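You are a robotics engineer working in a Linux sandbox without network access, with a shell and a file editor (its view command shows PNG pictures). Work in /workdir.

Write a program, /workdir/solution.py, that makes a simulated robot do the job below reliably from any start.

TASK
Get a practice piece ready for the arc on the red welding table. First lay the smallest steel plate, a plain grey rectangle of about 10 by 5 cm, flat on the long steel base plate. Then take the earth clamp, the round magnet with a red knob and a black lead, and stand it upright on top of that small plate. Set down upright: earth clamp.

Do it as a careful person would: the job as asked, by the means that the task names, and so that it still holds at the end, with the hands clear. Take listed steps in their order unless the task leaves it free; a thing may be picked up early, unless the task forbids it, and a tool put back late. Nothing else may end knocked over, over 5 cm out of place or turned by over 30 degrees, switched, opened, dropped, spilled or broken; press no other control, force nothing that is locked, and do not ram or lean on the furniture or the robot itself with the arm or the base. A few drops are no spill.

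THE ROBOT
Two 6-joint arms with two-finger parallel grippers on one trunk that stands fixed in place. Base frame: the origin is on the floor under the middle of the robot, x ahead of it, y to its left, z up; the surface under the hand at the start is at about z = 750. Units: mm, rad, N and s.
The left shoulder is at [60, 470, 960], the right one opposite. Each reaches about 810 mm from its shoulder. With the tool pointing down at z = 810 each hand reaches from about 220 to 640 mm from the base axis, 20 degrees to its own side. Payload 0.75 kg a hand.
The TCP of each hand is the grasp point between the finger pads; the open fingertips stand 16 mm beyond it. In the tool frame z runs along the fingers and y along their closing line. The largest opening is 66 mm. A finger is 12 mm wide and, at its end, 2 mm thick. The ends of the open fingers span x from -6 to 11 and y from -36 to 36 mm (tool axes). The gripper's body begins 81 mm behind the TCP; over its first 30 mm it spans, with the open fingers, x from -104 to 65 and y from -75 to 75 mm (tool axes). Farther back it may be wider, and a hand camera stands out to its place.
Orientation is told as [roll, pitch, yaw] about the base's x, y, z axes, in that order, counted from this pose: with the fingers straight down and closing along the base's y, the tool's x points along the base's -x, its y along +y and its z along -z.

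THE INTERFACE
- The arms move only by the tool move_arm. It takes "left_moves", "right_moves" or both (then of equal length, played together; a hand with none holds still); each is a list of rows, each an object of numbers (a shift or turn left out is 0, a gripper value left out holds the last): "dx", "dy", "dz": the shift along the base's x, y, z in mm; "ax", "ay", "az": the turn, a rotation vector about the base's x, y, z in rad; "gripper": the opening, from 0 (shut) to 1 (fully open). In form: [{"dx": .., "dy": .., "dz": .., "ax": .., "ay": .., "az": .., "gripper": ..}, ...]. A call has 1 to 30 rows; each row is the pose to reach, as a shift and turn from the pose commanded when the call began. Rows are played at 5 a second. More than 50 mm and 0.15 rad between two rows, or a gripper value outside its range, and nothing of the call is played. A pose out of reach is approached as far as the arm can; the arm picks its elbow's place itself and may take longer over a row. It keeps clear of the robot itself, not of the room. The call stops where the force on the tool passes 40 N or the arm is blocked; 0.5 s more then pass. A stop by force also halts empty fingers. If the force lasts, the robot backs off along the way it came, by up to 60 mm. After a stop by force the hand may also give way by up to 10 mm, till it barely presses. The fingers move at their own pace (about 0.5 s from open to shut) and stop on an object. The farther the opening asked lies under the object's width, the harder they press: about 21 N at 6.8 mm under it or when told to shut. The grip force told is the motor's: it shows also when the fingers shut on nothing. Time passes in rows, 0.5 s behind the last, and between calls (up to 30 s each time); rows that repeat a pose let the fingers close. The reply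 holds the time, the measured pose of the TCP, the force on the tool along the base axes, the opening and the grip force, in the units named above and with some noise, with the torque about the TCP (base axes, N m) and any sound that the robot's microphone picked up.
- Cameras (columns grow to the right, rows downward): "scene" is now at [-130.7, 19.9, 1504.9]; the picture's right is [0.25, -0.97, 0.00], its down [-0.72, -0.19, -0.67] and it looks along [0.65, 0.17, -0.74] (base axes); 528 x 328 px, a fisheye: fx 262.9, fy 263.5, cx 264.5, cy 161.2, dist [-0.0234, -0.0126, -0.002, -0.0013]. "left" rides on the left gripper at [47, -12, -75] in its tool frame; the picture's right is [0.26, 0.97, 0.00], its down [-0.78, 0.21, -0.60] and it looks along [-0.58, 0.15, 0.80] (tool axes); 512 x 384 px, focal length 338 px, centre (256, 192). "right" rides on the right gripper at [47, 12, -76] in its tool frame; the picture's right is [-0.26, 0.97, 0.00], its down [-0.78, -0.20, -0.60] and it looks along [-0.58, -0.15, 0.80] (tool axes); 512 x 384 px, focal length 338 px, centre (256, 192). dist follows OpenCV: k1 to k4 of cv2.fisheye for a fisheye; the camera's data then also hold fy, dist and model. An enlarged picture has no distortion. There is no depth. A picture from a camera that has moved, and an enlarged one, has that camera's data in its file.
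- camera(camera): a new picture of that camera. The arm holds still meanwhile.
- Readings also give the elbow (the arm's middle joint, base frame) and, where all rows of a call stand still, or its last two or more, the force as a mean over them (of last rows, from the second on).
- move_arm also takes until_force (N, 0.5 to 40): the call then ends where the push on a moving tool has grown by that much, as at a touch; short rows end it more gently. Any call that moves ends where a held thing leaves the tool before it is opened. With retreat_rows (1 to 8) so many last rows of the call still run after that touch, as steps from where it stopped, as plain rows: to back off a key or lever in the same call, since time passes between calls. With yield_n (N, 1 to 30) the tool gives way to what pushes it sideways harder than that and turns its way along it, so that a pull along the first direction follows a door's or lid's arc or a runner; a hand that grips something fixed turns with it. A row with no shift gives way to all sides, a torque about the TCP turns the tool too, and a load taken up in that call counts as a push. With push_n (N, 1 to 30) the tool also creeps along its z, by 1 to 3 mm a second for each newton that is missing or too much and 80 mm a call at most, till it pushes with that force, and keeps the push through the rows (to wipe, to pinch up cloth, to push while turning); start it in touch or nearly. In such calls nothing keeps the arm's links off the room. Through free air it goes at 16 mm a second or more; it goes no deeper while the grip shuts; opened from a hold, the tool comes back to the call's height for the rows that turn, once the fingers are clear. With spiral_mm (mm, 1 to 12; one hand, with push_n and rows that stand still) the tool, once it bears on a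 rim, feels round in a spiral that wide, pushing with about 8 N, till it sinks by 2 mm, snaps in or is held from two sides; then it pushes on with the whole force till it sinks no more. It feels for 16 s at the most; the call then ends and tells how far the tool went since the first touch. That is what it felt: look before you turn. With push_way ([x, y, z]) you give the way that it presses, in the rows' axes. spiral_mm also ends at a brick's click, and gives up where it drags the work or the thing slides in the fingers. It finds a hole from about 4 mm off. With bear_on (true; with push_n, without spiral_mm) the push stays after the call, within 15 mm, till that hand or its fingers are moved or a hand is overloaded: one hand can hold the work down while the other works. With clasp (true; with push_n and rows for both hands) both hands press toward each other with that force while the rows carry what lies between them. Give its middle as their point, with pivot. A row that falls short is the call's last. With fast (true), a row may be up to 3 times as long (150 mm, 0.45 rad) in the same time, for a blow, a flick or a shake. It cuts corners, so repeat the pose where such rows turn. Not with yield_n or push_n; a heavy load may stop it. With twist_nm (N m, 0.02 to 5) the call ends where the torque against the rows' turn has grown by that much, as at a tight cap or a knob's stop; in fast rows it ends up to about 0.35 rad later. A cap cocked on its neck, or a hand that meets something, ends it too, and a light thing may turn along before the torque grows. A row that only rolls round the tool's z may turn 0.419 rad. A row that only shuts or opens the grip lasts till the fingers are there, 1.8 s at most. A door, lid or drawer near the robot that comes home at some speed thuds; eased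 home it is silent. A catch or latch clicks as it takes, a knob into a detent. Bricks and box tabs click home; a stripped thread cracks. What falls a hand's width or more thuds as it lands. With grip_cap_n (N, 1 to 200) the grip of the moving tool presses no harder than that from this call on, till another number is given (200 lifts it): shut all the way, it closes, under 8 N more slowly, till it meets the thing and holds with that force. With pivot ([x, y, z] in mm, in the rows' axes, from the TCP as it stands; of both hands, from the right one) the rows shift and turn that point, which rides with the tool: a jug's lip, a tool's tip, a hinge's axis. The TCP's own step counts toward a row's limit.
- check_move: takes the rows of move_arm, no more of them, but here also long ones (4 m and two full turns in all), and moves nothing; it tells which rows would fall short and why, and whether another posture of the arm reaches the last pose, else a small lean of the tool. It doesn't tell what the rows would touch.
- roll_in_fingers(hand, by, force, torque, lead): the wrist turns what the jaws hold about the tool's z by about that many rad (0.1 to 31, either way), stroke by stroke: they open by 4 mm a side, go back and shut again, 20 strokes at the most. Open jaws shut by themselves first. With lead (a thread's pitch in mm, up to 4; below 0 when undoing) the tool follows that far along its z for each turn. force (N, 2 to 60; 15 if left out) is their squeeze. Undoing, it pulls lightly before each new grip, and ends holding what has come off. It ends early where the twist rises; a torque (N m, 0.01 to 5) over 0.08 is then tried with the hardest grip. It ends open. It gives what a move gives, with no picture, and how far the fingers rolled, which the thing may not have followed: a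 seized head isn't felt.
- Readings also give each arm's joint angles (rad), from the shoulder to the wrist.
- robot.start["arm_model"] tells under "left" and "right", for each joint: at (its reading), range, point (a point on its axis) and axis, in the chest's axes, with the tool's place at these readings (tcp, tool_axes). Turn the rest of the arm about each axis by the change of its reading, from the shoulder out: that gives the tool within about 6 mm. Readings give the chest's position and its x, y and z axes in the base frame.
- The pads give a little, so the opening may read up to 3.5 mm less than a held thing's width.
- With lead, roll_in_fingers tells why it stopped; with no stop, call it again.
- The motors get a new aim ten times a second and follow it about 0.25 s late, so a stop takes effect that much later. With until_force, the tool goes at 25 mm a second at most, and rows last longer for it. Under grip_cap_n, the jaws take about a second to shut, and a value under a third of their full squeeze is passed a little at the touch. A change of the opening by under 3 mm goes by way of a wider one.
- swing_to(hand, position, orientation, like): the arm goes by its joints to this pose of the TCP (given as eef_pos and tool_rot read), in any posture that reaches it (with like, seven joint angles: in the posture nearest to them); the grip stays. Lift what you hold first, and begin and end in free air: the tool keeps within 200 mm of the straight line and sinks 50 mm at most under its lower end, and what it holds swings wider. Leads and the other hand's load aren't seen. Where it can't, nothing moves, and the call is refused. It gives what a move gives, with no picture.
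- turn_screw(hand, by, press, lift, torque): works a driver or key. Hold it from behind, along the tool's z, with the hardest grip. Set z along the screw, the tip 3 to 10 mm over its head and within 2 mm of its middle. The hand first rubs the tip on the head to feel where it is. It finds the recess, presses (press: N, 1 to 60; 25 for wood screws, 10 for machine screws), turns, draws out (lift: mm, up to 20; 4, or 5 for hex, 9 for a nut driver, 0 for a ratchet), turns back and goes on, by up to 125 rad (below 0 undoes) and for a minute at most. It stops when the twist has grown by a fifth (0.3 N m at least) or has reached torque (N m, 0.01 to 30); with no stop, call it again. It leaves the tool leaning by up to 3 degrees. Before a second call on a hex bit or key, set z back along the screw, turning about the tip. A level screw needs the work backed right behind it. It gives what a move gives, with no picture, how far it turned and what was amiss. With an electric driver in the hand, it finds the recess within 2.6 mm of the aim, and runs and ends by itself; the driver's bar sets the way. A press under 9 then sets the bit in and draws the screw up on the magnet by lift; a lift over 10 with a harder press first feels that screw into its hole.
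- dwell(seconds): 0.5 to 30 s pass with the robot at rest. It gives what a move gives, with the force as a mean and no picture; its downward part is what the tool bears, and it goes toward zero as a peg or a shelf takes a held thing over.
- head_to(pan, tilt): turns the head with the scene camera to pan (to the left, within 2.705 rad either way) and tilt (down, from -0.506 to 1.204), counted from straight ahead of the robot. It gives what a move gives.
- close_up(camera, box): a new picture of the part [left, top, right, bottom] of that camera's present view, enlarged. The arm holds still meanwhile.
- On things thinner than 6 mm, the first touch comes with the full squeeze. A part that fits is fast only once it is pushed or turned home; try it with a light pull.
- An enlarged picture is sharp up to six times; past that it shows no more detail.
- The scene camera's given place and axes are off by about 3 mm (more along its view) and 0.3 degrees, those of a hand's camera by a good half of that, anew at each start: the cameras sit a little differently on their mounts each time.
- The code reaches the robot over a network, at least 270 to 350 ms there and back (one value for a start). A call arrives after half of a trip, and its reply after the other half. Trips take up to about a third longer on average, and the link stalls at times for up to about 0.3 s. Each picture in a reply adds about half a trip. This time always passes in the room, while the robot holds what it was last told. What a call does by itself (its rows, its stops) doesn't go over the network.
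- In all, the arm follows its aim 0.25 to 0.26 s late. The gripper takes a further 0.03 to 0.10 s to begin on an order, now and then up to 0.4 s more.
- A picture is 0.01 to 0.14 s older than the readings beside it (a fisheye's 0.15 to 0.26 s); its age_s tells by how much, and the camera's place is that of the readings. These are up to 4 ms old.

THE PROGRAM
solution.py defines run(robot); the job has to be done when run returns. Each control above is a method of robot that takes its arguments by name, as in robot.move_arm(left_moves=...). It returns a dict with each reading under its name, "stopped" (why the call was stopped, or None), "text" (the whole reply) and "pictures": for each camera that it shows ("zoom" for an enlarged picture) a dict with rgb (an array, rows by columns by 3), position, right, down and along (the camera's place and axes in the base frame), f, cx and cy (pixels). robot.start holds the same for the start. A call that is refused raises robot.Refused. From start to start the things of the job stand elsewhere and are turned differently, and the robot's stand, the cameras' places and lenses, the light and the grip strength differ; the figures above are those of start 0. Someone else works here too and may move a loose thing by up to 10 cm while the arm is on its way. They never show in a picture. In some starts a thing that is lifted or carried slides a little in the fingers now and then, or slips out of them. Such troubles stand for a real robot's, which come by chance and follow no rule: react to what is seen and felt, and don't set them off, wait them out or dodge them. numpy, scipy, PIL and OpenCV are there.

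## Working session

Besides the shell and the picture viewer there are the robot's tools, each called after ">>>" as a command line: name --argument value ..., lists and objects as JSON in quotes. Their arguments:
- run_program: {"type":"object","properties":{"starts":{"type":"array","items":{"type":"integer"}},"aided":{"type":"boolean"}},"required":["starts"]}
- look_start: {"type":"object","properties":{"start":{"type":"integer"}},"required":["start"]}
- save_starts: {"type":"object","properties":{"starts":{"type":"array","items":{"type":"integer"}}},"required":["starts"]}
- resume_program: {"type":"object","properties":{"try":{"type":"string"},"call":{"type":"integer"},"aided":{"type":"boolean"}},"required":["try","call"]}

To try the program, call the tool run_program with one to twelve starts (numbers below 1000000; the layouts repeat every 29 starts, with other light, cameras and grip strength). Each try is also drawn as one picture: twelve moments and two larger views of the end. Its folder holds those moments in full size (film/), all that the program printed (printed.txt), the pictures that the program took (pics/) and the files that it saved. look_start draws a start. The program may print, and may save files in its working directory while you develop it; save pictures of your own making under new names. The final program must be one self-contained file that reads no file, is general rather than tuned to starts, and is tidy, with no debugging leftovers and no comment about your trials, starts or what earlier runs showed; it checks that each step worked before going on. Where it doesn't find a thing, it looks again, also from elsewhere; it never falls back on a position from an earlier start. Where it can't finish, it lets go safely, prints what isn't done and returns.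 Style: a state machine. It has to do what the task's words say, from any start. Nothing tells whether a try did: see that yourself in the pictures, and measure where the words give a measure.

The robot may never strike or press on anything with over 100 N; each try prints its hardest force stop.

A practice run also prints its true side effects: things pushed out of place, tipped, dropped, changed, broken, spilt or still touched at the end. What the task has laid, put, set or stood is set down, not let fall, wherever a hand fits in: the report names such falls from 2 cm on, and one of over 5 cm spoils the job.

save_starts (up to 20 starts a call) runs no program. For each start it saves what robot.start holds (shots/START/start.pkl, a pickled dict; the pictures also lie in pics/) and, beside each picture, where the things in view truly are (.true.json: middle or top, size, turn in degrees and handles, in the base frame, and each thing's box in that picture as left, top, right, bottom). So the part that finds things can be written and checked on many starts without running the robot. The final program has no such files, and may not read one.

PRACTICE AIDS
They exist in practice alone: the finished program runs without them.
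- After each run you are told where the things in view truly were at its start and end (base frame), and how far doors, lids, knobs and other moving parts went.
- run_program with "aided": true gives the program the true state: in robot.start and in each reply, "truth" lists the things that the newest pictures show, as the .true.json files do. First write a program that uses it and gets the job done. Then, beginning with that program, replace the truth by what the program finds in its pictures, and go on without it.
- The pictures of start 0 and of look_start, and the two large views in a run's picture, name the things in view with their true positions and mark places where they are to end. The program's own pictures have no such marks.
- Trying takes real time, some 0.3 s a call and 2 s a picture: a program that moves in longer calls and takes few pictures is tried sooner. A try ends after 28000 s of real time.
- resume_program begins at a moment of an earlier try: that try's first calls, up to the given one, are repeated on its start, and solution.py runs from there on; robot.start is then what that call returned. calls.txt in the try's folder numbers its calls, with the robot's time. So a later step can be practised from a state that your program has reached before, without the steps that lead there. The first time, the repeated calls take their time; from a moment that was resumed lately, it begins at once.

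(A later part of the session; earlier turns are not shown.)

View /workdir/runs/006_start0/film.png

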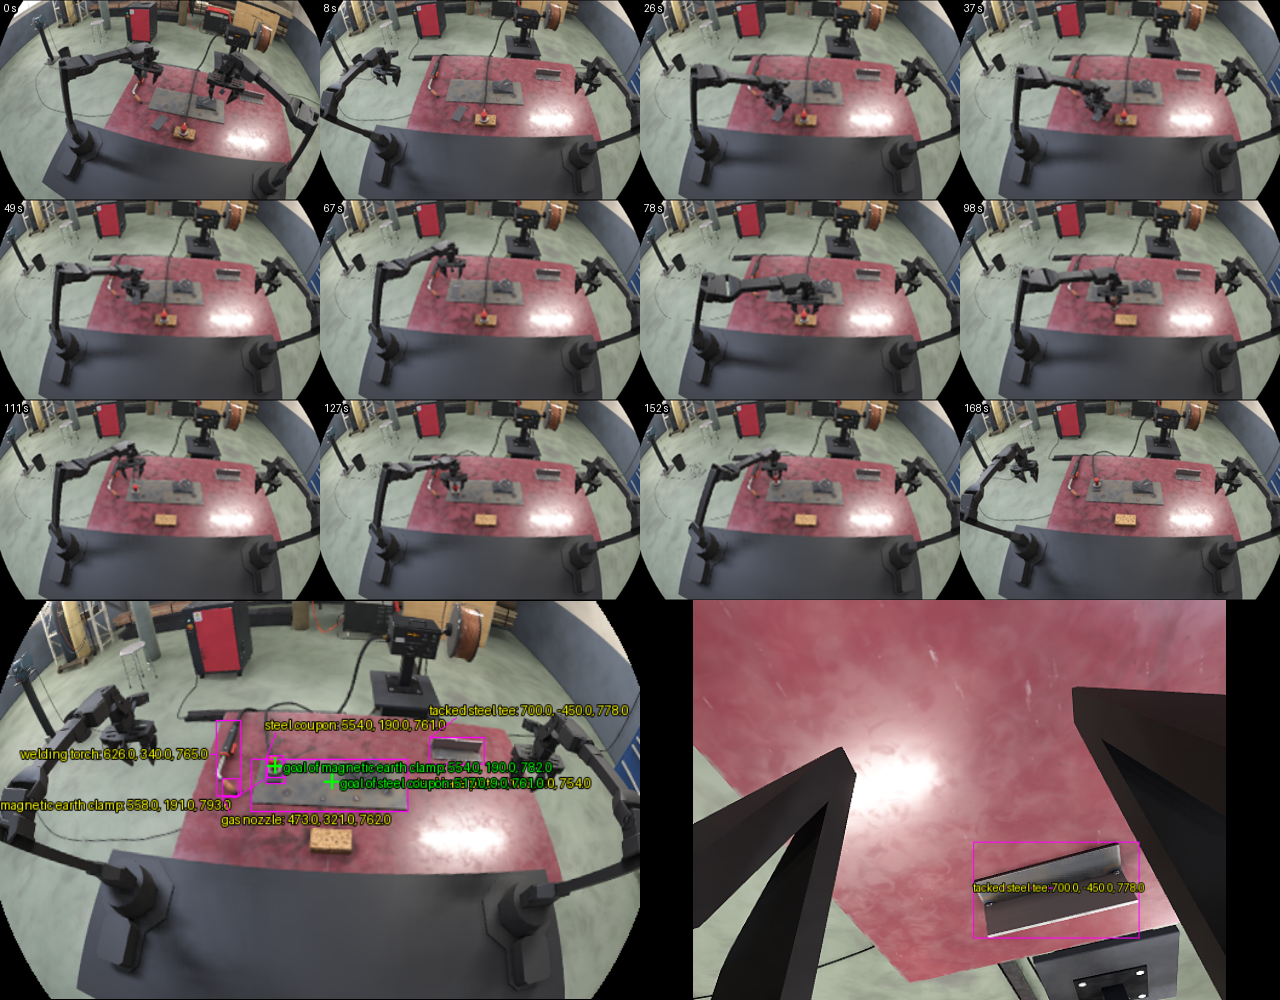

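```bash
cd /workdir; wc -l dev/p*.py; cat dev/p1_see.py
```

```text
  403 dev/p1_see.py
  125 dev/p2_map.py
  268 dev/p3_arm.py
  330 dev/p4_job.py
   46 dev/proto.py
   26 dev/proto2.py
 1198 total
"""Lay the small steel plate on the base plate, then stand the earth clamp on it.

The head camera maps the table.  Hand pictures are matched to that map to learn where
the hand truly is, and each thing is measured again just before it is gripped or used.
Lengths are in mm.  A hand pose is [x, y, z, yaw, pitch]; pitch < 0 leans the tips forward.
"""
import copy
from dataclasses import dataclass

import cv2
import numpy as np
from scipy import ndimage
from scipy.spatial.transform import Rotation

TABLE = 750.0
AREA = np.array([[170.0, -480.0], [850.0, 520.0]])     # the part of the table that is mapped
STAND_FRONT, STAND_HEIGHTS = 177.5, (790.0, 833.0)     # the robot's stand overhangs the table

BASE_SIZE = np.array([470.0, 185.0, 8.0])
COUPON_SIZE = np.array([100.0, 50.0, 6.0])             # the small plate
KNOB_HEIGHT, KNOB_WIDTH = 47.0, 32.0                   # where the clamp is gripped
KNOB_RINGS = np.array([(13, 37), (16, 43), (16, 52), (13, 56)], float)     # radius, height
NECK_RINGS = np.array([(12, 14), (12, 23)], float)
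DISC_RINGS = np.array([(24, 0), (23.5, 14)], float)

UP = np.array([0.0, 0.0, 1.0])


# ---------------------------------------------------------------- geometry

def unit(v):
    return v / np.maximum(np.linalg.norm(v, axis=-1, keepdims=True), 1e-9)


def turn(vector):
    return Rotation.from_rotvec(vector).as_matrix()


def turn_vector(matrix):
    return Rotation.from_matrix(matrix).as_rotvec()


def wrap(angle, period=2 * np.pi):
    return (angle + period / 2) % period - period / 2


def heading(yaw):
    return np.stack([np.cos(yaw), np.sin(yaw), np.zeros_like(yaw, float)], -1)


def lattice(*ranges):
    return np.stack(np.meshgrid(*ranges, indexing="ij"), -1).astype(float)


def square(centre, half):
    return centre[:3] + lattice([-half, half], [-half, half], [0]).reshape(-1, 3)


def tool_axes(yaw, pitch):
    """The tool's x, y and z as columns."""
    yaw, pitch = np.broadcast_arrays(yaw, pitch)
    ahead, cos, sin = heading(yaw), np.cos(pitch)[..., None], np.sin(pitch)[..., None]
    return np.stack([sin * UP - cos * ahead, heading(yaw + np.pi / 2), -sin * ahead - cos * UP], -1)


def climb(score, start, spread, blurs):
    """Cross-entropy search for the best score(tries, blur), from blurred to sharp."""
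    random = np.random.default_rng(0)
    mean, cover = np.array(start, float), np.diag(np.square(spread))
    for blur in np.repeat(blurs, 6):
        tries = random.multivariate_normal(mean, cover, 40 * len(mean), check_valid="ignore")
        best = tries[np.argsort(-score(tries, blur))[:5 * len(mean)]]
        cover = 0.45 * cover + 0.55 * (best - mean).T @ (best - mean) / len(best)
        mean = best.mean(0)
    return mean


@dataclass
class Slab:
    """A steel plate: the middle of its top face and the way of its long side."""
    top: np.ndarray
    yaw: float
    size: np.ndarray

    def axes(self):
        return turn(self.yaw * UP)

    def local(self, points):
        return (points - self.top) @ self.axes()

    def outside(self, points):
        """How far points lie outside the outline; negative within it."""
        return (abs(self.local(points)) - self.size / 2)[..., :2].max(-1)

    def corners(self):
        box = lattice([-0.5, 0.5], [-0.5, 0.5], [-1, 0]).reshape(-1, 3)
        return self.top + (box * self.size) @ self.axes().T


@dataclass
class Clamp:
    """The earth clamp: the middle of its knob and the way from its foot to the knob."""
    knob: np.ndarray
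    axis: np.ndarray

    def foot(self):
        return self.knob - KNOB_HEIGHT * self.axis

    def tilt(self):
        return np.arccos(np.clip(self.axis[2], -1, 1))

    def hull(self):
        across = unit(np.cross(self.axis, [0.6, 0.8, 0.1]))
        ring = turn(np.outer(np.arange(12) * np.pi / 6, self.axis)) @ across
        return np.concatenate([self.foot() + z * self.axis + r * ring
                               for r, z in np.r_[DISC_RINGS, KNOB_RINGS]])


# ---------------------------------------------------------------- pictures

def blurred(image, sigma):
    return cv2.GaussianBlur(image, (0, 0), float(sigma)).reshape(image.shape)


def lookup(image, pixels):
    """Bilinear samples of an image at an array of (column, row) places."""
    places = pixels.reshape(-1, pixels.shape[-2], 2).astype(np.float32)
    values = cv2.remap(image, places, None, cv2.INTER_LINEAR)
    return values.reshape(pixels.shape[:-1] + image.shape[2:])


def edge_field(rgb):
    """Edge strength from 0 to 1, as a vector at twice the angle of the edge's normal."""
    down, right = np.gradient(blurred(np.sqrt(rgb.astype(np.float32)), 0.8), axis=(0, 1))
    field = np.stack([(right ** 2 - down ** 2).sum(-1), (2 * right * down).sum(-1)], -1)
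    strength = np.sqrt(np.linalg.norm(field, axis=-1, keepdims=True))
    return field / (strength * (strength + 0.25) + 1e-6)


def roughness(rgb):
    """Fine detail from 0 to 1; soft shadows and sheen don't count."""
    tone = np.sqrt(rgb.astype(np.float32))
    detail = np.linalg.norm(blurred(tone, 0.9) - blurred(tone, 1.5), axis=-1)
    return detail ** 2 / (detail ** 2 + 0.01)


def redness(rgb):
    log = np.log(rgb.astype(np.float32) + 10)
    return log[..., 0] - log[..., 1:].max(-1)


class View:
    """A pinhole picture, its camera's place, and which pixels are not covered."""

    def __init__(self, picture):
        self.rgb = np.ascontiguousarray(picture["rgb"])
        self.pos = np.array(picture["position"], float)
        axes = np.transpose([picture[name] for name in ("right", "down", "along")])
        self.axes = Rotation.from_matrix(axes).as_matrix()
        self.focal = picture["f"]
        self.centre = np.array([picture["cx"], picture["cy"]]) - 0.5
        self.free = np.full(self.rgb.shape[:2], 255, np.uint8)
        self.layers = {}

    def placed(self, pos, axes):
        other = copy.copy(self)
        other.pos, other.axes = pos, axes
        return other

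    def project(self, points):
        local = (points - self.pos) @ self.axes
        return self.centre + self.focal * local[..., :2] / np.maximum(local[..., 2:], 1.0)

    def without(self, points, margin=5):
        """This view with the convex body round the points marked as covering it."""
        other = copy.copy(self)
        other.free = self.free.copy()
        hull = cv2.convexHull(self.project(points).round().astype(np.int32))
        cv2.fillConvexPoly(other.free, hull, 0)
        cv2.polylines(other.free, [hull], True, 0, 2 * margin + 1)
        return other

    def shows(self, points):
        shown = lookup(self.free, self.project(points)) > 250
        ray = self.pos - points
        for height in STAND_HEIGHTS:
            share = (height - points[..., 2]) / np.maximum(ray[..., 2], 1.0)
            shown &= (share < 0) | (points[..., 0] + share * ray[..., 0] > STAND_FRONT + 3)
        return shown

    def colours(self, points, step):
        """The colours of a grid of points that lie step mm apart."""
        pixels = step * self.focal / np.linalg.norm(self.pos - points.mean((0, 1)))
        return lookup(self.layer(np.copy, np.clip(round(0.7 * pixels) / 2, 0.3, 3)), self.project(points))

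    def layer(self, kind, blur):
        if (kind, blur) not in self.layers:
            self.layers[kind, blur] = blurred(kind(self.rgb), blur)
        return self.layers[kind, blur]

    def edge_match(self, pixels, normals, blur):
        """How strong the picture's edges are at these pixels, across these unit normals."""
        field = lookup(self.layer(edge_field, blur), pixels)
        x, y = normals[..., 0], normals[..., 1]
        return np.maximum(field[..., 0] * (x * x - y * y) + field[..., 1] * 2 * x * y, 0)


# ---------------------------------------------------------------- finding things

def level_grid(centre, reach, step):
    span = np.arange(-reach, reach + step / 2, step)
    return centre + lattice(span, span, [0])[:, :, 0]


def within(points, centre, reach):
    on_table = ((points[..., :2] > AREA[0]) & (points[..., :2] < AREA[1] - 70)).all(-1)
    return on_table & (np.linalg.norm(points - centre, axis=-1) <= reach)


def find_stand(view):
    """How far ahead, and how skew, the head camera shows the stand's front edge."""
    across = np.linspace(-250, 350, 120)

    def score(tries, blur):
        x, y, z = np.broadcast_arrays(STAND_FRONT + tries[:, :1] - tries[:, 1:] * across, across, STAND_HEIGHTS[1])
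        pixels, red = view.project(np.stack([x, y, z], -1)), view.layer(redness, blur)
        return (lookup(red, pixels - [0, blur]) - lookup(red, pixels + [0, blur])).mean(-1)

    return climb(score, [0, 0], [5.0, 0.006], [3, 1])


def search_slab(view, size, centre, reach, step, plain):
    """Rectangles of that size near centre, seen from above; the likeliest first."""
    points = level_grid(centre, step * np.ceil((reach + 0.6 * size[0]) / step), step)
    shown = cv2.erode(view.shows(points).astype(np.float32), np.ones((7, 7)))
    rgb = view.colours(points, step)
    layers = np.dstack([edge_field(rgb), plain * roughness(rgb), shown])
    near = within(points, centre, reach).astype(np.uint8)
    middle, (length, width) = len(points) // 2, (size[:2] / step / 2).round().astype(int)
    inner = (2 * width - 9, 2 * length - 9)
    found = []
    for yaw in np.linspace(0, np.pi, int(1.5 * length), endpoint=False):
        spin = cv2.getRotationMatrix2D((middle, middle), -np.degrees(yaw), 1)
        first, second, rough, seen = cv2.split(cv2.warpAffine(layers, spin, shown.shape))
        across = first * np.cos(2 * yaw) - second * np.sin(2 * yaw)
        weakness = 0.0
        for axis, sign, away, half in ((1, 1, width, length), (0, -1, length, width)):
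            line = cv2.dilate(np.maximum(sign * across, 0), np.ones(np.roll((3, 1), axis)))
            line = cv2.blur(seen * line + (1 - seen) * 0.45, np.roll((2 * half - 1, 1), axis).tolist())
            weak = 0.25 / (line * line + 1e-3)
            weakness = weakness + np.roll(weak, away, axis) + np.roll(weak, -away, axis)
        share = cv2.blur(seen, inner)
        score = 1 / np.sqrt(weakness) - cv2.blur(seen * rough, inner) / (abs(share) + 1e-6)
        score[(share < 0.2) | (cv2.warpAffine(near, spin, shown.shape) == 0)] = -1
        cell = np.unravel_index(score.argmax(), score.shape)
        top = centre + turn(yaw * UP) @ np.r_[np.array(cell) - middle, 0] * step
        found.append((score[cell], Slab(top, yaw, size)))
    slabs = []
    for score, slab in sorted(found, key=lambda pair: -pair[0]):
        if score > 0.25 and all(np.linalg.norm(slab.top - other.top) > 15 for other in slabs):
            slabs.append(slab)
    return slabs[:3]


def fit_slab(view, slab):
    """The slab laid onto the picture's edges, and how clear its weakest visible side is."""
    lines, ways, sides = [], [], []
    for side, outward in enumerate(heading(np.arange(4) * np.pi / 2)):
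        way = np.cross(UP, outward)
        edge = (outward + np.linspace(-0.92, 0.92, 24)[:, None] * way) * slab.size / 2
        facing = (slab.local(view.pos) - edge[0]) @ outward > 0
        for depth in (0, slab.size[2]) if facing else (0,):
            lines.append(edge - depth * UP)
            ways.append([way])
            sides.append(side)
    lines, ways, sides = np.array(lines), np.array(ways), np.array(sides)
    shown = view.shows(slab.top + lines @ slab.axes().T)

    def match(tries, blur):
        axes = turn(-tries[:, 2:] * UP)[:, None]
        points = np.c_[tries[:, :2], np.full(len(tries), slab.top[2])][:, None, None] + lines @ axes
        pixels = view.project(points)
        along = unit(view.project(points + ways @ axes) - pixels)
        return shown * view.edge_match(pixels, along[..., ::-1] * [1, -1], blur)

    scale = view.focal / np.linalg.norm(slab.top - view.pos)
    blurs = np.maximum(np.round(np.array([2.0, 1.0, 0.4]) * scale), 0.7)
    best = climb(lambda tries, blur: match(tries, blur).sum((1, 2)), [*slab.top[:2], slab.yaw],
                 [3.0, 3.0, 5 / slab.size[0]], blurs)
    counts = shown.sum(-1)
    clear = match(best[None], blurs[-1])[0].sum(-1) / np.maximum(counts, 1)
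    visible = [clear[(sides == side) & (counts > 4)].max() for side in set(sides[counts > 4])]
    note("sides", visible)
    return min(visible) if len(visible) > 2 else 0.0, Slab(np.r_[best[:2], slab.top[2]], best[2], slab.size)


def slid(view, point, height):
    """The point at that height which looks to be in the same place."""
    return view.pos + (point - view.pos) * (height - view.pos[2]) / (point[..., 2:] - view.pos[2])


def find_base(view):
    centre = np.r_[AREA.mean(0), TABLE + BASE_SIZE[2]]
    for guess in search_slab(view, BASE_SIZE, centre, 330, 5.0, plain=False):
        score, base = fit_slab(view, guess)
        if score > 0.3:
            return base
    return None


def find_coupon(view, base, near, reach):
    """The plain rectangle near that place, on the table or on the base plate."""
    def level(point):
        return (base.top[2] if base.outside(point) < 0 else TABLE) + COUPON_SIZE[2]

    for guess in search_slab(view, COUPON_SIZE, np.r_[near[:2], level(near)], reach, 2.0, plain=True):
        guess.top = slid(view, guess.top, level(guess.top))
        score, coupon = fit_slab(view, guess)
        if score > 0.3:
            return coupon
    return None


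def outline(view, knobs, axes, rings):
    """Points on the outline of a turned part of the clamp, and their normals in the picture."""
    sight = knobs + axes * (rings[:, 1].mean() - KNOB_HEIGHT) - view.pos
    lean = rings[:, 0].max() / np.linalg.norm(sight, axis=-1)[:, None, None]
    first = unit(np.cross(sight, view.axes[:, 1]))
    normals = heading(np.arange(36) * np.pi / 18) @ np.stack([first, np.cross(unit(sight), first), first], 1)
    normals -= lean * unit(sight)[:, None]
    along = (normals * axes[:, None]).sum(-1, keepdims=True)
    radial = normals - along * axes[:, None]
    ring = rings[(along * rings[:, 1] + np.linalg.norm(radial, axis=-1, keepdims=True) * rings[:, 0]).argmax(-1)]
    points = knobs[:, None] + axes[:, None] * (ring[..., 1:] - KNOB_HEIGHT) + unit(radial) * ring[..., :1]
    return points, unit(normals @ view.axes[:, :2])


def clamp_match(view, knobs, axes, blur):
    """How well the knob, the neck and the disc of each guess lie on the picture's edges."""
    matches = []
    for rings, red, covers in ((KNOB_RINGS, True, ()), (NECK_RINGS, True, ((0, 19),)),
                               (DISC_RINGS, False, ((0, 19), (-28, 13))),
                               (DISC_RINGS[1:], False, ((0, 19), (-28, 13)))):
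        points, normals = outline(view, knobs, axes, rings)
        usual = points.mean(0)
        shown = view.shows(usual)
        for height, radius in covers:
            ball = (knobs + height * axes).mean(0) - view.pos
            shown &= np.linalg.norm(np.cross(unit(usual - view.pos), ball), axis=-1) > radius
        pixels = view.project(points)
        if red:
            inside, outside = (lookup(view.layer(redness, blur), pixels + side * blur * normals) for side in (-1, 1))
            match = np.tanh((inside - outside) / 0.3)
        else:
            match = view.edge_match(pixels, normals, blur)
        matches.append((match * shown).sum(-1) / max(shown.sum(), 14))
    return np.array(matches)


def fit_clamp(view, guess, shift, depth, tilt):
    """The clamp's pose near a guess (within about these spreads), and the fit's score."""
    sight = unit(guess.knob - view.pos)
    first = unit(np.cross(sight, view.axes[:, 1]))
    ways = np.array([first, np.cross(sight, first), sight])
    sideways = unit(np.cross(guess.axis, first))
    leans = np.array([sideways, np.cross(guess.axis, sideways)])

    def poses(tries):
        return guess.knob + tries[:, :3] @ ways, unit(guess.axis + tries[:, 3:] @ leans)

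    def score(tries, blur):
        return np.array([2.0, 0.7, 1.0, 1.0]) @ clamp_match(view, *poses(tries), blur) / 4.7

    scale = view.focal / np.linalg.norm(guess.knob - view.pos)
    blurs = np.maximum(np.round(np.array([2.0, 1.0, 0.5, 0.3]) * scale), 1)
    best = climb(score, np.zeros(5), [shift, shift, depth, tilt, tilt], blurs)[None]
    knobs, axes = poses(best)
    note("clamp parts", clamp_match(view, knobs, axes, blurs[-1])[:, 0])
    return score(best, blurs[-1])[0], Clamp(knobs[0], axes[0])


def red_spots(view, centre, reach, count):
    """The places on the level through centre that look most like the red knob."""
    points = level_grid(centre, reach + 20, 2.0)
    disc = cv2.getStructuringElement(cv2.MORPH_ELLIPSE, (11, 11))
    score = blurred(cv2.erode(redness(view.colours(points, 2.0)), disc), 1.5)
    score[~view.shows(points) | ~within(points, centre, reach)] = -9
    spots = []
    for _ in range(count):
        cell = np.unravel_index(score.argmax(), score.shape)
        note("spot", score[cell])
        spots.append(points[cell])
        score[np.linalg.norm(points - points[cell], axis=-1) < 45] = -9
    return spots


def find_clamp(view, near, reach, depth):
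    """The standing clamp whose knob looks to be near that place, give or take depth along the sight."""
    for spot in red_spots(view, near, reach, 1):
        score, clamp = fit_clamp(view, Clamp(spot, UP), 3.0, depth, 0.06)
        if score > 0.45:
            return clamp
    return None
```

```bash
cd /workdir; cat dev/p2_map.py dev/p3_arm.py
```

```text
# ---------------------------------------------------------------- the table

def texture(rgb, valid, fine, coarse):
    """Marks of a middling size in brightness and hue, at an even contrast."""
    log = np.log(rgb.astype(np.float32) + 8)
    layers = np.stack([log.mean(-1), 1.5 * (log[..., 0] - log[..., 2])], -1)
    weight = valid.astype(np.float32)[..., None]

    def smooth(image, sigma):
        return blurred(image * weight, sigma) / np.maximum(blurred(weight, sigma), 1e-3)

    band = smooth(layers, fine) - smooth(layers, coarse)
    return weight * band / np.sqrt(smooth((band * band).sum(-1, keepdims=True), 1.5 * coarse) + 0.006 ** 2)


class Table:
    """The head camera's picture of the table, with the plates that lie on it."""
    CELL = 3.0
    CLUTTER = 32.0     # how high anything unknown is taken to stand

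    def __init__(self, view, base, coupon, clamp):
        self.view, self.base, self.clamp = view, base, clamp
        self.slabs = [slab for slab in (base, coupon) if slab]
        points = self.grid(*AREA, self.CELL)
        edges = np.linalg.norm(lookup(view.layer(edge_field, 0.3), view.project(points)), axis=-1)
        busy = (edges > np.where(base.outside(points) < -12, 0.65, 0.75)) & view.shows(points - [6, 0, 0])
        for slab in self.slabs:
            for level in (slab.top[2], slab.top[2] - slab.size[2]):
                busy &= abs(slab.outside(slid(view, points, level))) > 9
        self.to_marks = self.CELL * ndimage.distance_transform_edt(~busy)
        busy = ndimage.binary_fill_holes(ndimage.binary_closing(busy, np.ones((5, 5))))
        labels, _ = ndimage.label(ndimage.binary_opening(busy, np.ones((3, 3))))
        bulky = (labels > 0) & (np.bincount(labels.ravel())[labels] * self.CELL ** 2 > 900)
        self.to_clutter = self.CELL * ndimage.distance_transform_edt(~bulky)

    def grid(self, low, high, step):
        low, high = np.maximum(low, AREA[0]), np.minimum(high, AREA[1])
        points = lattice(np.arange(low[0], high[0], step), np.arange(low[1], high[1], step), [TABLE])[:, :, 0]
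        for slab in self.slabs:
            points[slab.outside(points) < 0, 2] = slab.top[2]
        return points

    def at(self, layer, points):
        cells = np.clip((points[..., :2] - AREA[0]) / self.CELL + 0.5, 0, np.array(layer.shape) - 1).astype(int)
        return layer[cells[..., 0], cells[..., 1]]

    def clearance(self, points, things):
        """The gap between each set of points and the nearest of the named things."""
        height, gap = points[..., 2], np.full(points.shape[:-1], 99.0)
        if "clutter" in things:
            gap = np.minimum(gap, np.maximum(self.at(self.to_clutter, points), height - TABLE - self.CLUTTER))
        if "base" in things:
            gap = np.minimum(gap, np.maximum(self.base.outside(points), height - self.base.top[2]))
        if "stand" in things:
            under, over = STAND_HEIGHTS[0] - height, height - STAND_HEIGHTS[1]
            gap = np.minimum(gap, np.maximum(points[..., 0] - STAND_FRONT, np.maximum(under, over)))
        if "clamp" in things and self.clamp:
            away = points - self.clamp.knob
            gap = np.minimum(gap, np.maximum(np.linalg.norm(away[..., :2], axis=-1) - 24, away[..., 2] - 10))
        return gap.min(-1)

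    def seen(self, view, points):
        """The colours of points on the table, and which of them can be trusted."""
        rgb, ray = lookup(view.rgb, view.project(points)), view.pos - points
        valid = view.shows(points) & (np.linalg.norm(ray[..., :2], axis=-1) < 2.6 * ray[..., 2])
        for slab in self.slabs:
            valid &= (points[..., 2] >= slab.top[2]) | (slab.outside(slid(view, points, slab.top[2])) > 1.5)
        valid &= self.at(self.to_clutter, points) > 0
        return rgb, valid & (rgb.max(-1) > 55) & (rgb.min(-1) < 240)

    def footprint(self, view):
        height = view.pos[2] - TABLE
        middle = view.pos + view.axes[:, 2] * height / max(-view.axes[2, 2], 0.67)
        return middle[:2] - 1.5 * height - 30, middle[:2] + 1.5 * height + 30

    def search_turn(self, view, pivot):
        """The turn about the pivot, up to 11 degrees, that best lays the view on the map."""
        points = self.grid(*self.footprint(view), 2.0)
        known = texture(*self.seen(self.view, points), 2, 6)
        rgb, valid = self.seen(view, points)
        if valid.sum() < 900:
            return np.zeros(3)
        pick = np.linspace(0, valid.sum() - 1, 900).astype(int)
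        marks, places = texture(rgb, valid, 2, 6)[valid][pick], points[valid][pick]
        tries = lattice(*[np.linspace(-0.19, 0.19, 21)] * 3).reshape(-1, 3)
        tries = tries[np.linalg.norm(tries, axis=1) < 0.2]
        scores = []
        for turns in np.array_split(turn(tries), 10):
            eyes = (pivot + turns @ (view.pos - pivot))[:, None]
            rays = (places - view.pos) @ turns.transpose(0, 2, 1)
            hits = eyes + rays * (places[:, 2:] - eyes[..., 2:]) / rays[..., 2:]
            scores.append((lookup(known, (hits - points[0, 0])[..., 1::-1] / 2) * marks).sum((1, 2)))
        return tries[np.concatenate(scores).argmax()]

    def register(self, view, pivot, prior, first_turn):
        """The turn about the pivot and the shift that lay the view on the map, and their likeness."""
        change = np.r_[first_turn, 0, 0, 0]
        for step, fine, coarse, rounds in ((3.0, 1.5, 4.5, 6), (2.0, 1, 4, 5), (1.25, 1, 4, 4)):
            points = self.grid(*self.footprint(view), step)
            map_rgb, map_valid = self.seen(self.view, points)
            for _ in range(rounds):
                spin = turn(change[:3])
                moved = view.placed(pivot + spin @ (view.pos - pivot) + change[3:], spin @ view.axes)
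                rgb, valid = self.seen(moved, points)
                valid &= map_valid
                inner = cv2.erode(valid.astype(np.uint8), np.ones((3, 3))) > 0
                if inner.sum() * step ** 2 < 1500:
                    return change, 0.0
                old, new = texture(map_rgb, valid, fine, coarse), texture(rgb, valid, fine, coarse)
                both, old_power, new_power = (blurred(product.sum(-1), 2 * coarse)[inner]
                                              for product in (old * new, old * old, new * new))
                likeness = both / np.sqrt(old_power * new_power + 1e-6)
                by_x, by_y = (slope[inner] for slope in np.gradient((old + new) / 2, step, axis=(0, 1)))
                ray = points[inner] - moved.pos
                slope = np.stack([by_x, by_y, -(by_x * ray[:, :1] + by_y * ray[:, 1:2]) / ray[:, 2:]], -1)
                lever = (points[inner] - pivot - change[3:])[:, None]
                jacobian = np.concatenate([np.cross(lever, slope), slope], -1).reshape(-1, 6)
                misfit = (new - old)[inner].ravel()
                weight = np.repeat(np.clip(likeness, 0.05, 1) ** 3, 2) / (1 + misfit ** 2) * 0.05 / fine ** 2
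                weighted = jacobian.T * weight
                update = np.linalg.solve(weighted @ jacobian + prior, weighted @ misfit - prior @ change)
                change = np.r_[turn_vector(turn(update[:3]) @ spin), change[3:] + update[3:]]
        return change, likeness.mean()


# ---------------------------------------------------------------- the arms

class Setback(Exception):
    """A step did not work; the job goes on from a new look at the table."""


ARM_LENGTH, HAND_LENGTH = 606.0, 200.0     # shoulder to wrist when stretched, wrist to TCP
FINGER_TIP = 16.0


def finger_points(opening, sign, margin=0.0):
    """Points on one finger, in the tool frame."""
    tip = lattice([-8, 7], [0, 3], [FINGER_TIP]).reshape(-1, 3)
    root = lattice([-23, 17], [0, 31 + margin], [-55]).reshape(-1, 3)
    return (np.linspace(tip, root, 6).reshape(-1, 3) + [0, opening / 2, 0]) * [1, sign, 1]


HAND_BODY = np.concatenate([lattice(np.linspace(-104, 65, 8), np.linspace(-75, 75, 7), [-81]).reshape(-1, 3),
                            lattice([32, 62], [-26, 0, 26], [-62]).reshape(-1, 3)])
OPEN_HAND = np.concatenate([finger_points(66, 1), finger_points(66, -1), HAND_BODY])


def placed(points, poses):
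    """Points of the tool frame in the base frame, for each pose."""
    return poses[..., None, :3] + points @ np.swapaxes(tool_axes(poses[..., 3], poses[..., 4]), -1, -2)


def raised(pose, height):
    return pose + [0, 0, height, 0, 0]


class Arm:
    """One arm.  Its poses are true ones: the readings, corrected by the joints' offsets."""
    JOINTS = [0, 1, 3, 4, 5, 6]
    TRAVEL_HEIGHT = 930.0

    def __init__(self, rig, side):
        self.rig, self.side = rig, side
        start = rig.robot.start
        model, chest, axes = start["arm_model"][side], start["chest position"], np.array(start["chest axes"])
        self.home = np.array(model["at"])[self.JOINTS]
        self.pivots = np.array(model["point"])[self.JOINTS] @ axes + chest
        self.shafts = unit(np.array(model["axis"])[self.JOINTS] @ axes)
        self.tcp = np.array(model["tcp"]) @ axes + chest
        self.tool = Rotation.from_matrix((np.array(model["tool_axes"]) @ axes).T).as_matrix()
        self.shoulder = self.pivots[1]
        self.offset = np.zeros(6)
        self.calibrated = False
        pos, tool = self.read_frame()
        camera = View(start["pictures"][side])
        self.camera_pos, self.camera_axes = (camera.pos - pos) @ tool, tool.T @ camera.axes

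    def reading(self, name):
        return self.rig.readings[f"{self.side}_{name}"]

    def read_frame(self):
        lean = Rotation.from_euler("xyz", self.reading("tool_rot")).as_matrix()
        return np.array(self.reading("eef_pos")), lean @ tool_axes(0.0, 0.0)

    def forward(self, angles):
        """The TCP, the tool's axes and the Jacobian (turn, shift) at these joint angles."""
        spin, shift, shafts, pivots = np.eye(3), np.zeros(3), [], []
        for shaft, pivot, angle in zip(self.shafts, self.pivots, angles - self.home):
            shafts.append(spin @ shaft)
            pivots.append(spin @ pivot + shift)
            step = turn(shafts[-1] * angle)
            spin, shift = step @ spin, step @ (shift - pivots[-1]) + pivots[-1]
        pos = spin @ self.tcp + shift
        return pos, spin @ self.tool, np.r_[np.transpose(shafts), np.cross(shafts, pos - pivots).T]

    def inverse(self, pos, tool, angles):
        scale = np.repeat([200.0, 1.0], 3)
        for _ in range(30):
            here, axes, jacobian = self.forward(angles)
            error = np.r_[turn_vector(tool @ axes.T), pos - here] * scale
            if np.linalg.norm(error) < 0.02:
                break
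            jacobian = jacobian * scale[:, None]
            step = np.linalg.solve(jacobian.T @ jacobian + 25 * np.eye(6), jacobian.T @ error)
            angles = angles + np.clip(step, -0.3, 0.3)
        return angles

    def motors(self, pos, tool):
        return self.inverse(pos, tool, np.array(self.reading("joint angles"))[self.JOINTS])

    def frame(self):
        return self.forward(self.motors(*self.read_frame()) + self.offset)[:2]

    def bearing(self, points):
        return np.arctan2(points[..., 1] - self.shoulder[1], points[..., 0] - self.shoulder[0])

    def pose(self):
        pos, tool = self.frame()
        yaw = self.bearing(pos) + wrap(np.arctan2(-tool[0, 1], tool[1, 1]) - self.bearing(pos))
        return np.r_[pos, yaw, np.arctan2(-tool[:, 2] @ heading(yaw), -tool[2, 2])]

    def strain(self, poses):
        """How awkward poses are: stretched out, the wrist straight or wound up, the tool leaning."""
        fingers = tool_axes(poses[..., 3], poses[..., 4])[..., 2]
        wrist = poses[..., :3] - HAND_LENGTH * fingers
        reach, bearing = np.linalg.norm(wrist - self.shoulder, axis=-1), self.bearing(wrist)
        slope = np.arcsin((wrist[..., 2] - self.shoulder[2]) / reach) - np.arccos(np.minimum(reach / ARM_LENGTH, 1))
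        forearm = np.cos(slope)[..., None] * heading(bearing) + np.sin(slope)[..., None] * UP
        bend = np.arccos(np.clip((forearm * fingers).sum(-1), -1, 1))
        excess = np.stack([(reach - 570) / 8, (reach - 596) / 0.5, (0.45 - bend) / 0.08, (bend - 1.9) / 0.05,
                           (abs(poses[..., 3] - bearing) - 2.4) / 0.1])
        return (np.maximum(excess, 0) ** 2).sum(0) + 8 * abs(poses[..., 4])

    def play(self, rows):
        stopped = self.rig.call("move_arm", **{f"{self.side}_moves": rows})["stopped"]
        if stopped:
            raise Setback(f"the {self.side} arm {stopped}")

    def move(self, *goals, step=25.0):
        """Go through the goals on straight lines, in rows of step mm."""
        pos, tool = self.read_frame()
        angles = self.motors(pos, tool) + self.offset
        here, frames = np.r_[self.pose(), np.arcsin(self.frame()[1][2, 1])], []
        for goal in goals:
            goal = np.r_[goal, 0.0]
            rows = max(np.linalg.norm((goal - here)[:3]) / step, np.linalg.norm((goal - here)[3:]) / 0.11, 1)
            for *point, yaw, pitch, roll in np.linspace(here, goal, int(np.ceil(rows)) + 1)[1:]:
                angles = self.inverse(np.array(point), turn(heading(yaw) * roll) @ tool_axes(yaw, pitch), angles)
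                frames.append(self.forward(angles - self.offset)[:2])
            here = goal
        frames.append(frames[-1])
        while frames:
            part, frames = frames[:30], frames[30:]
            self.play([dict(zip(("dx", "dy", "dz", "ax", "ay", "az"),
                                np.r_[point - pos, turn_vector(axes @ tool.T)].tolist())) for point, axes in part])
            pos, tool = part[-1]

    def settle(self, goal, step=25.0, tolerance=1.5):
        """Move, then make up for what the soft joints fall short by."""
        for _ in range(5):
            pos, tool = self.frame()
            lean = np.linalg.norm(turn_vector(tool @ tool_axes(*goal[3:]).T))
            if max(np.linalg.norm(pos - goal[:3]), 120 * lean) < tolerance:
                return
            self.move(goal, step=step)
            step = min(step, 8.0)
        if np.linalg.norm(self.pose()[:3] - goal[:3]) > 10 + tolerance:
            raise Setback(f"the {self.side} hand does not get to its place")

    def touch_down(self, pose, press=2):
        """Come down on the pose in small steps till the hand stays behind for press of them."""
        self.settle(raised(pose, 12), step=8, tolerance=2.0)
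        self.move(raised(pose, 7), step=3)
        stalled = 0
        for _ in range(24):
            before = self.pose()[2]
            self.play([{"dz": -2.5}] * 2)
            above = self.pose()[2] - pose[2]
            stalled = stalled + 1 if before - self.pose()[2] < 0.7 else 0
            if (stalled >= press and above < 4.5) or (stalled and self.reading("force")[2] > 22):
                self.play([{"dz": 2.5 * stalled - 1}] * 2)
                note("touch", above, stalled)
                return above
            if above < -12:
                break
        raise Setback("nothing was felt under the hand")

    def grip(self, opening):
        self.play([{"gripper": opening}] * 4)

    def holds(self, width):
        return abs(self.reading("gripper_width") - width) < 4

    def cover(self, view):
        """The view without what this hand hides."""
        pos, tool = self.frame()
        for sign in (1, -1):
            view = view.without(pos + finger_points(self.reading("gripper_width"), sign, 5) @ tool.T)
        return view

    def look(self, table, held=None):
        """A hand picture, put where the map says it was taken; this corrects the offsets."""
        picture = View(self.rig.call("camera", camera=self.side)["pictures"][self.side])
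        tool = picture.axes @ self.camera_axes.T
        motors = self.motors(picture.pos - tool @ self.camera_pos, tool)

        def place(view):
            pos, tool, _ = self.forward(motors + self.offset)
            return view.placed(pos + tool @ self.camera_pos, tool @ self.camera_axes)

        pos, tool, jacobian = self.forward(motors + self.offset)
        view = self.cover(place(picture))
        ground = view if held is None else view.without(pos + held @ tool.T)
        for lost in (False, True) if self.calibrated and held is None else (not self.calibrated,):
            spread = np.radians(5.0 if lost else 0.8)
            prior = np.linalg.inv(jacobian @ jacobian.T * spread ** 2 + np.diag(np.repeat([1e-5, 1.0], 3)))
            first_turn = table.search_turn(ground, pos) if lost else np.zeros(3)
            change, likeness = table.register(ground, pos, prior, first_turn)
            note("reg", np.degrees(change[:3]), change[3:], likeness, np.degrees(self.offset))
            if likeness > 0.35:
                self.offset = self.inverse(pos + change[3:], turn(change[:3]) @ tool, motors + self.offset) - motors
                self.calibrated = True
                break
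        return place(view)

    def rise(self):
        pose = self.pose()
        if pose[2] < self.TRAVEL_HEIGHT - 40:
            back = -tool_axes(*pose[3:])[:, 2]
            self.move(pose + np.r_[back * (self.TRAVEL_HEIGHT - 10 - pose[2]) / back[2], 0, 0], step=14)

    def hover(self, table, pose):
        """Travel to high over the pose, and on the first visit find out where the hand is."""
        self.rise()
        outward = heading(self.bearing(pose))
        distance = (pose[:3] - self.shoulder) @ outward
        high = np.r_[(pose[:3] - outward * max(distance - 520, 0))[:2], self.TRAVEL_HEIGHT, pose[3], 0]
        for turned, shift in ((0.5, 0), (0, 50), (1, -40)):
            if self.calibrated:
                break
            self.move(np.r_[high[:3] + [shift, 0, 0], turned * self.bearing(pose), 0], step=40)
            self.look(table)
        if not self.calibrated:
            raise Setback(f"the {self.side} hand's pictures don't match the table")
        self.move(high, step=40)

    def park(self):
        place = np.array([330.0, self.shoulder[1], 1000.0, 0.0, 0.0])
        if np.linalg.norm(self.pose()[:3] - place[:3]) > 60:
            self.rise()
            self.move(place, step=40)


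class Rig:
    """The robot with its newest readings, and its head camera."""

    def __init__(self, robot):
        self.robot, self.readings = robot, dict(robot.start)
        self.arms = [Arm(self, side) for side in ("right", "left")]
        self.head, self.head_error = None, (0.0, 0.0)

    def call(self, control, **arguments):
        try:
            reply = getattr(self.robot, control)(**arguments)
        except self.robot.Refused as refusal:
            raise Setback(f"{control} was refused: {refusal}") from refusal
        self.readings.update(reply)
        return reply

    def aim_head(self, pan, tilt):
        """Turn the head, and true its camera up on the front edge of the robot's own stand."""
        self.call("head_to", pan=pan, tilt=tilt)
        self.call("dwell", seconds=0.5)
        self.head, self.head_error = self.call("camera", camera="scene")["pictures"]["scene"], (0.0, 0.0)
        self.head_error = find_stand(self.overview())

    def overview(self):
        return self.zoom(lattice([215, 800], [-400, 0, 460], [TABLE]).reshape(-1, 3))

    def zoom(self, points):
        """An enlarged head picture that holds the points."""
        head = self.head
        local = (points - head["position"]) @ np.transpose([head["right"], head["down"], head["along"]])
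        angle = np.arctan2(np.linalg.norm(local[:, :2], axis=1), local[:, 2])
        angle = angle * np.polyval(np.r_[head["dist"][::-1], 1], angle ** 2)
        pixels = unit(local[:, :2]) * angle[:, None] * [head["f"], head["fy"]] + [head["cx"], head["cy"]]
        box = np.clip([pixels.min(0), pixels.max(0) + 1], 0, head["rgb"].shape[1::-1])
        view = View(self.call("close_up", camera="scene", box=box.astype(int).ravel().tolist())["pictures"]["zoom"])
        ahead, skew = self.head_error
        edge, spin = np.array([STAND_FRONT, 0, 0]), turn(-skew * UP)
        return view.placed(edge + spin @ (view.pos - edge - [ahead, 0, 0]), spin @ view.axes)
```

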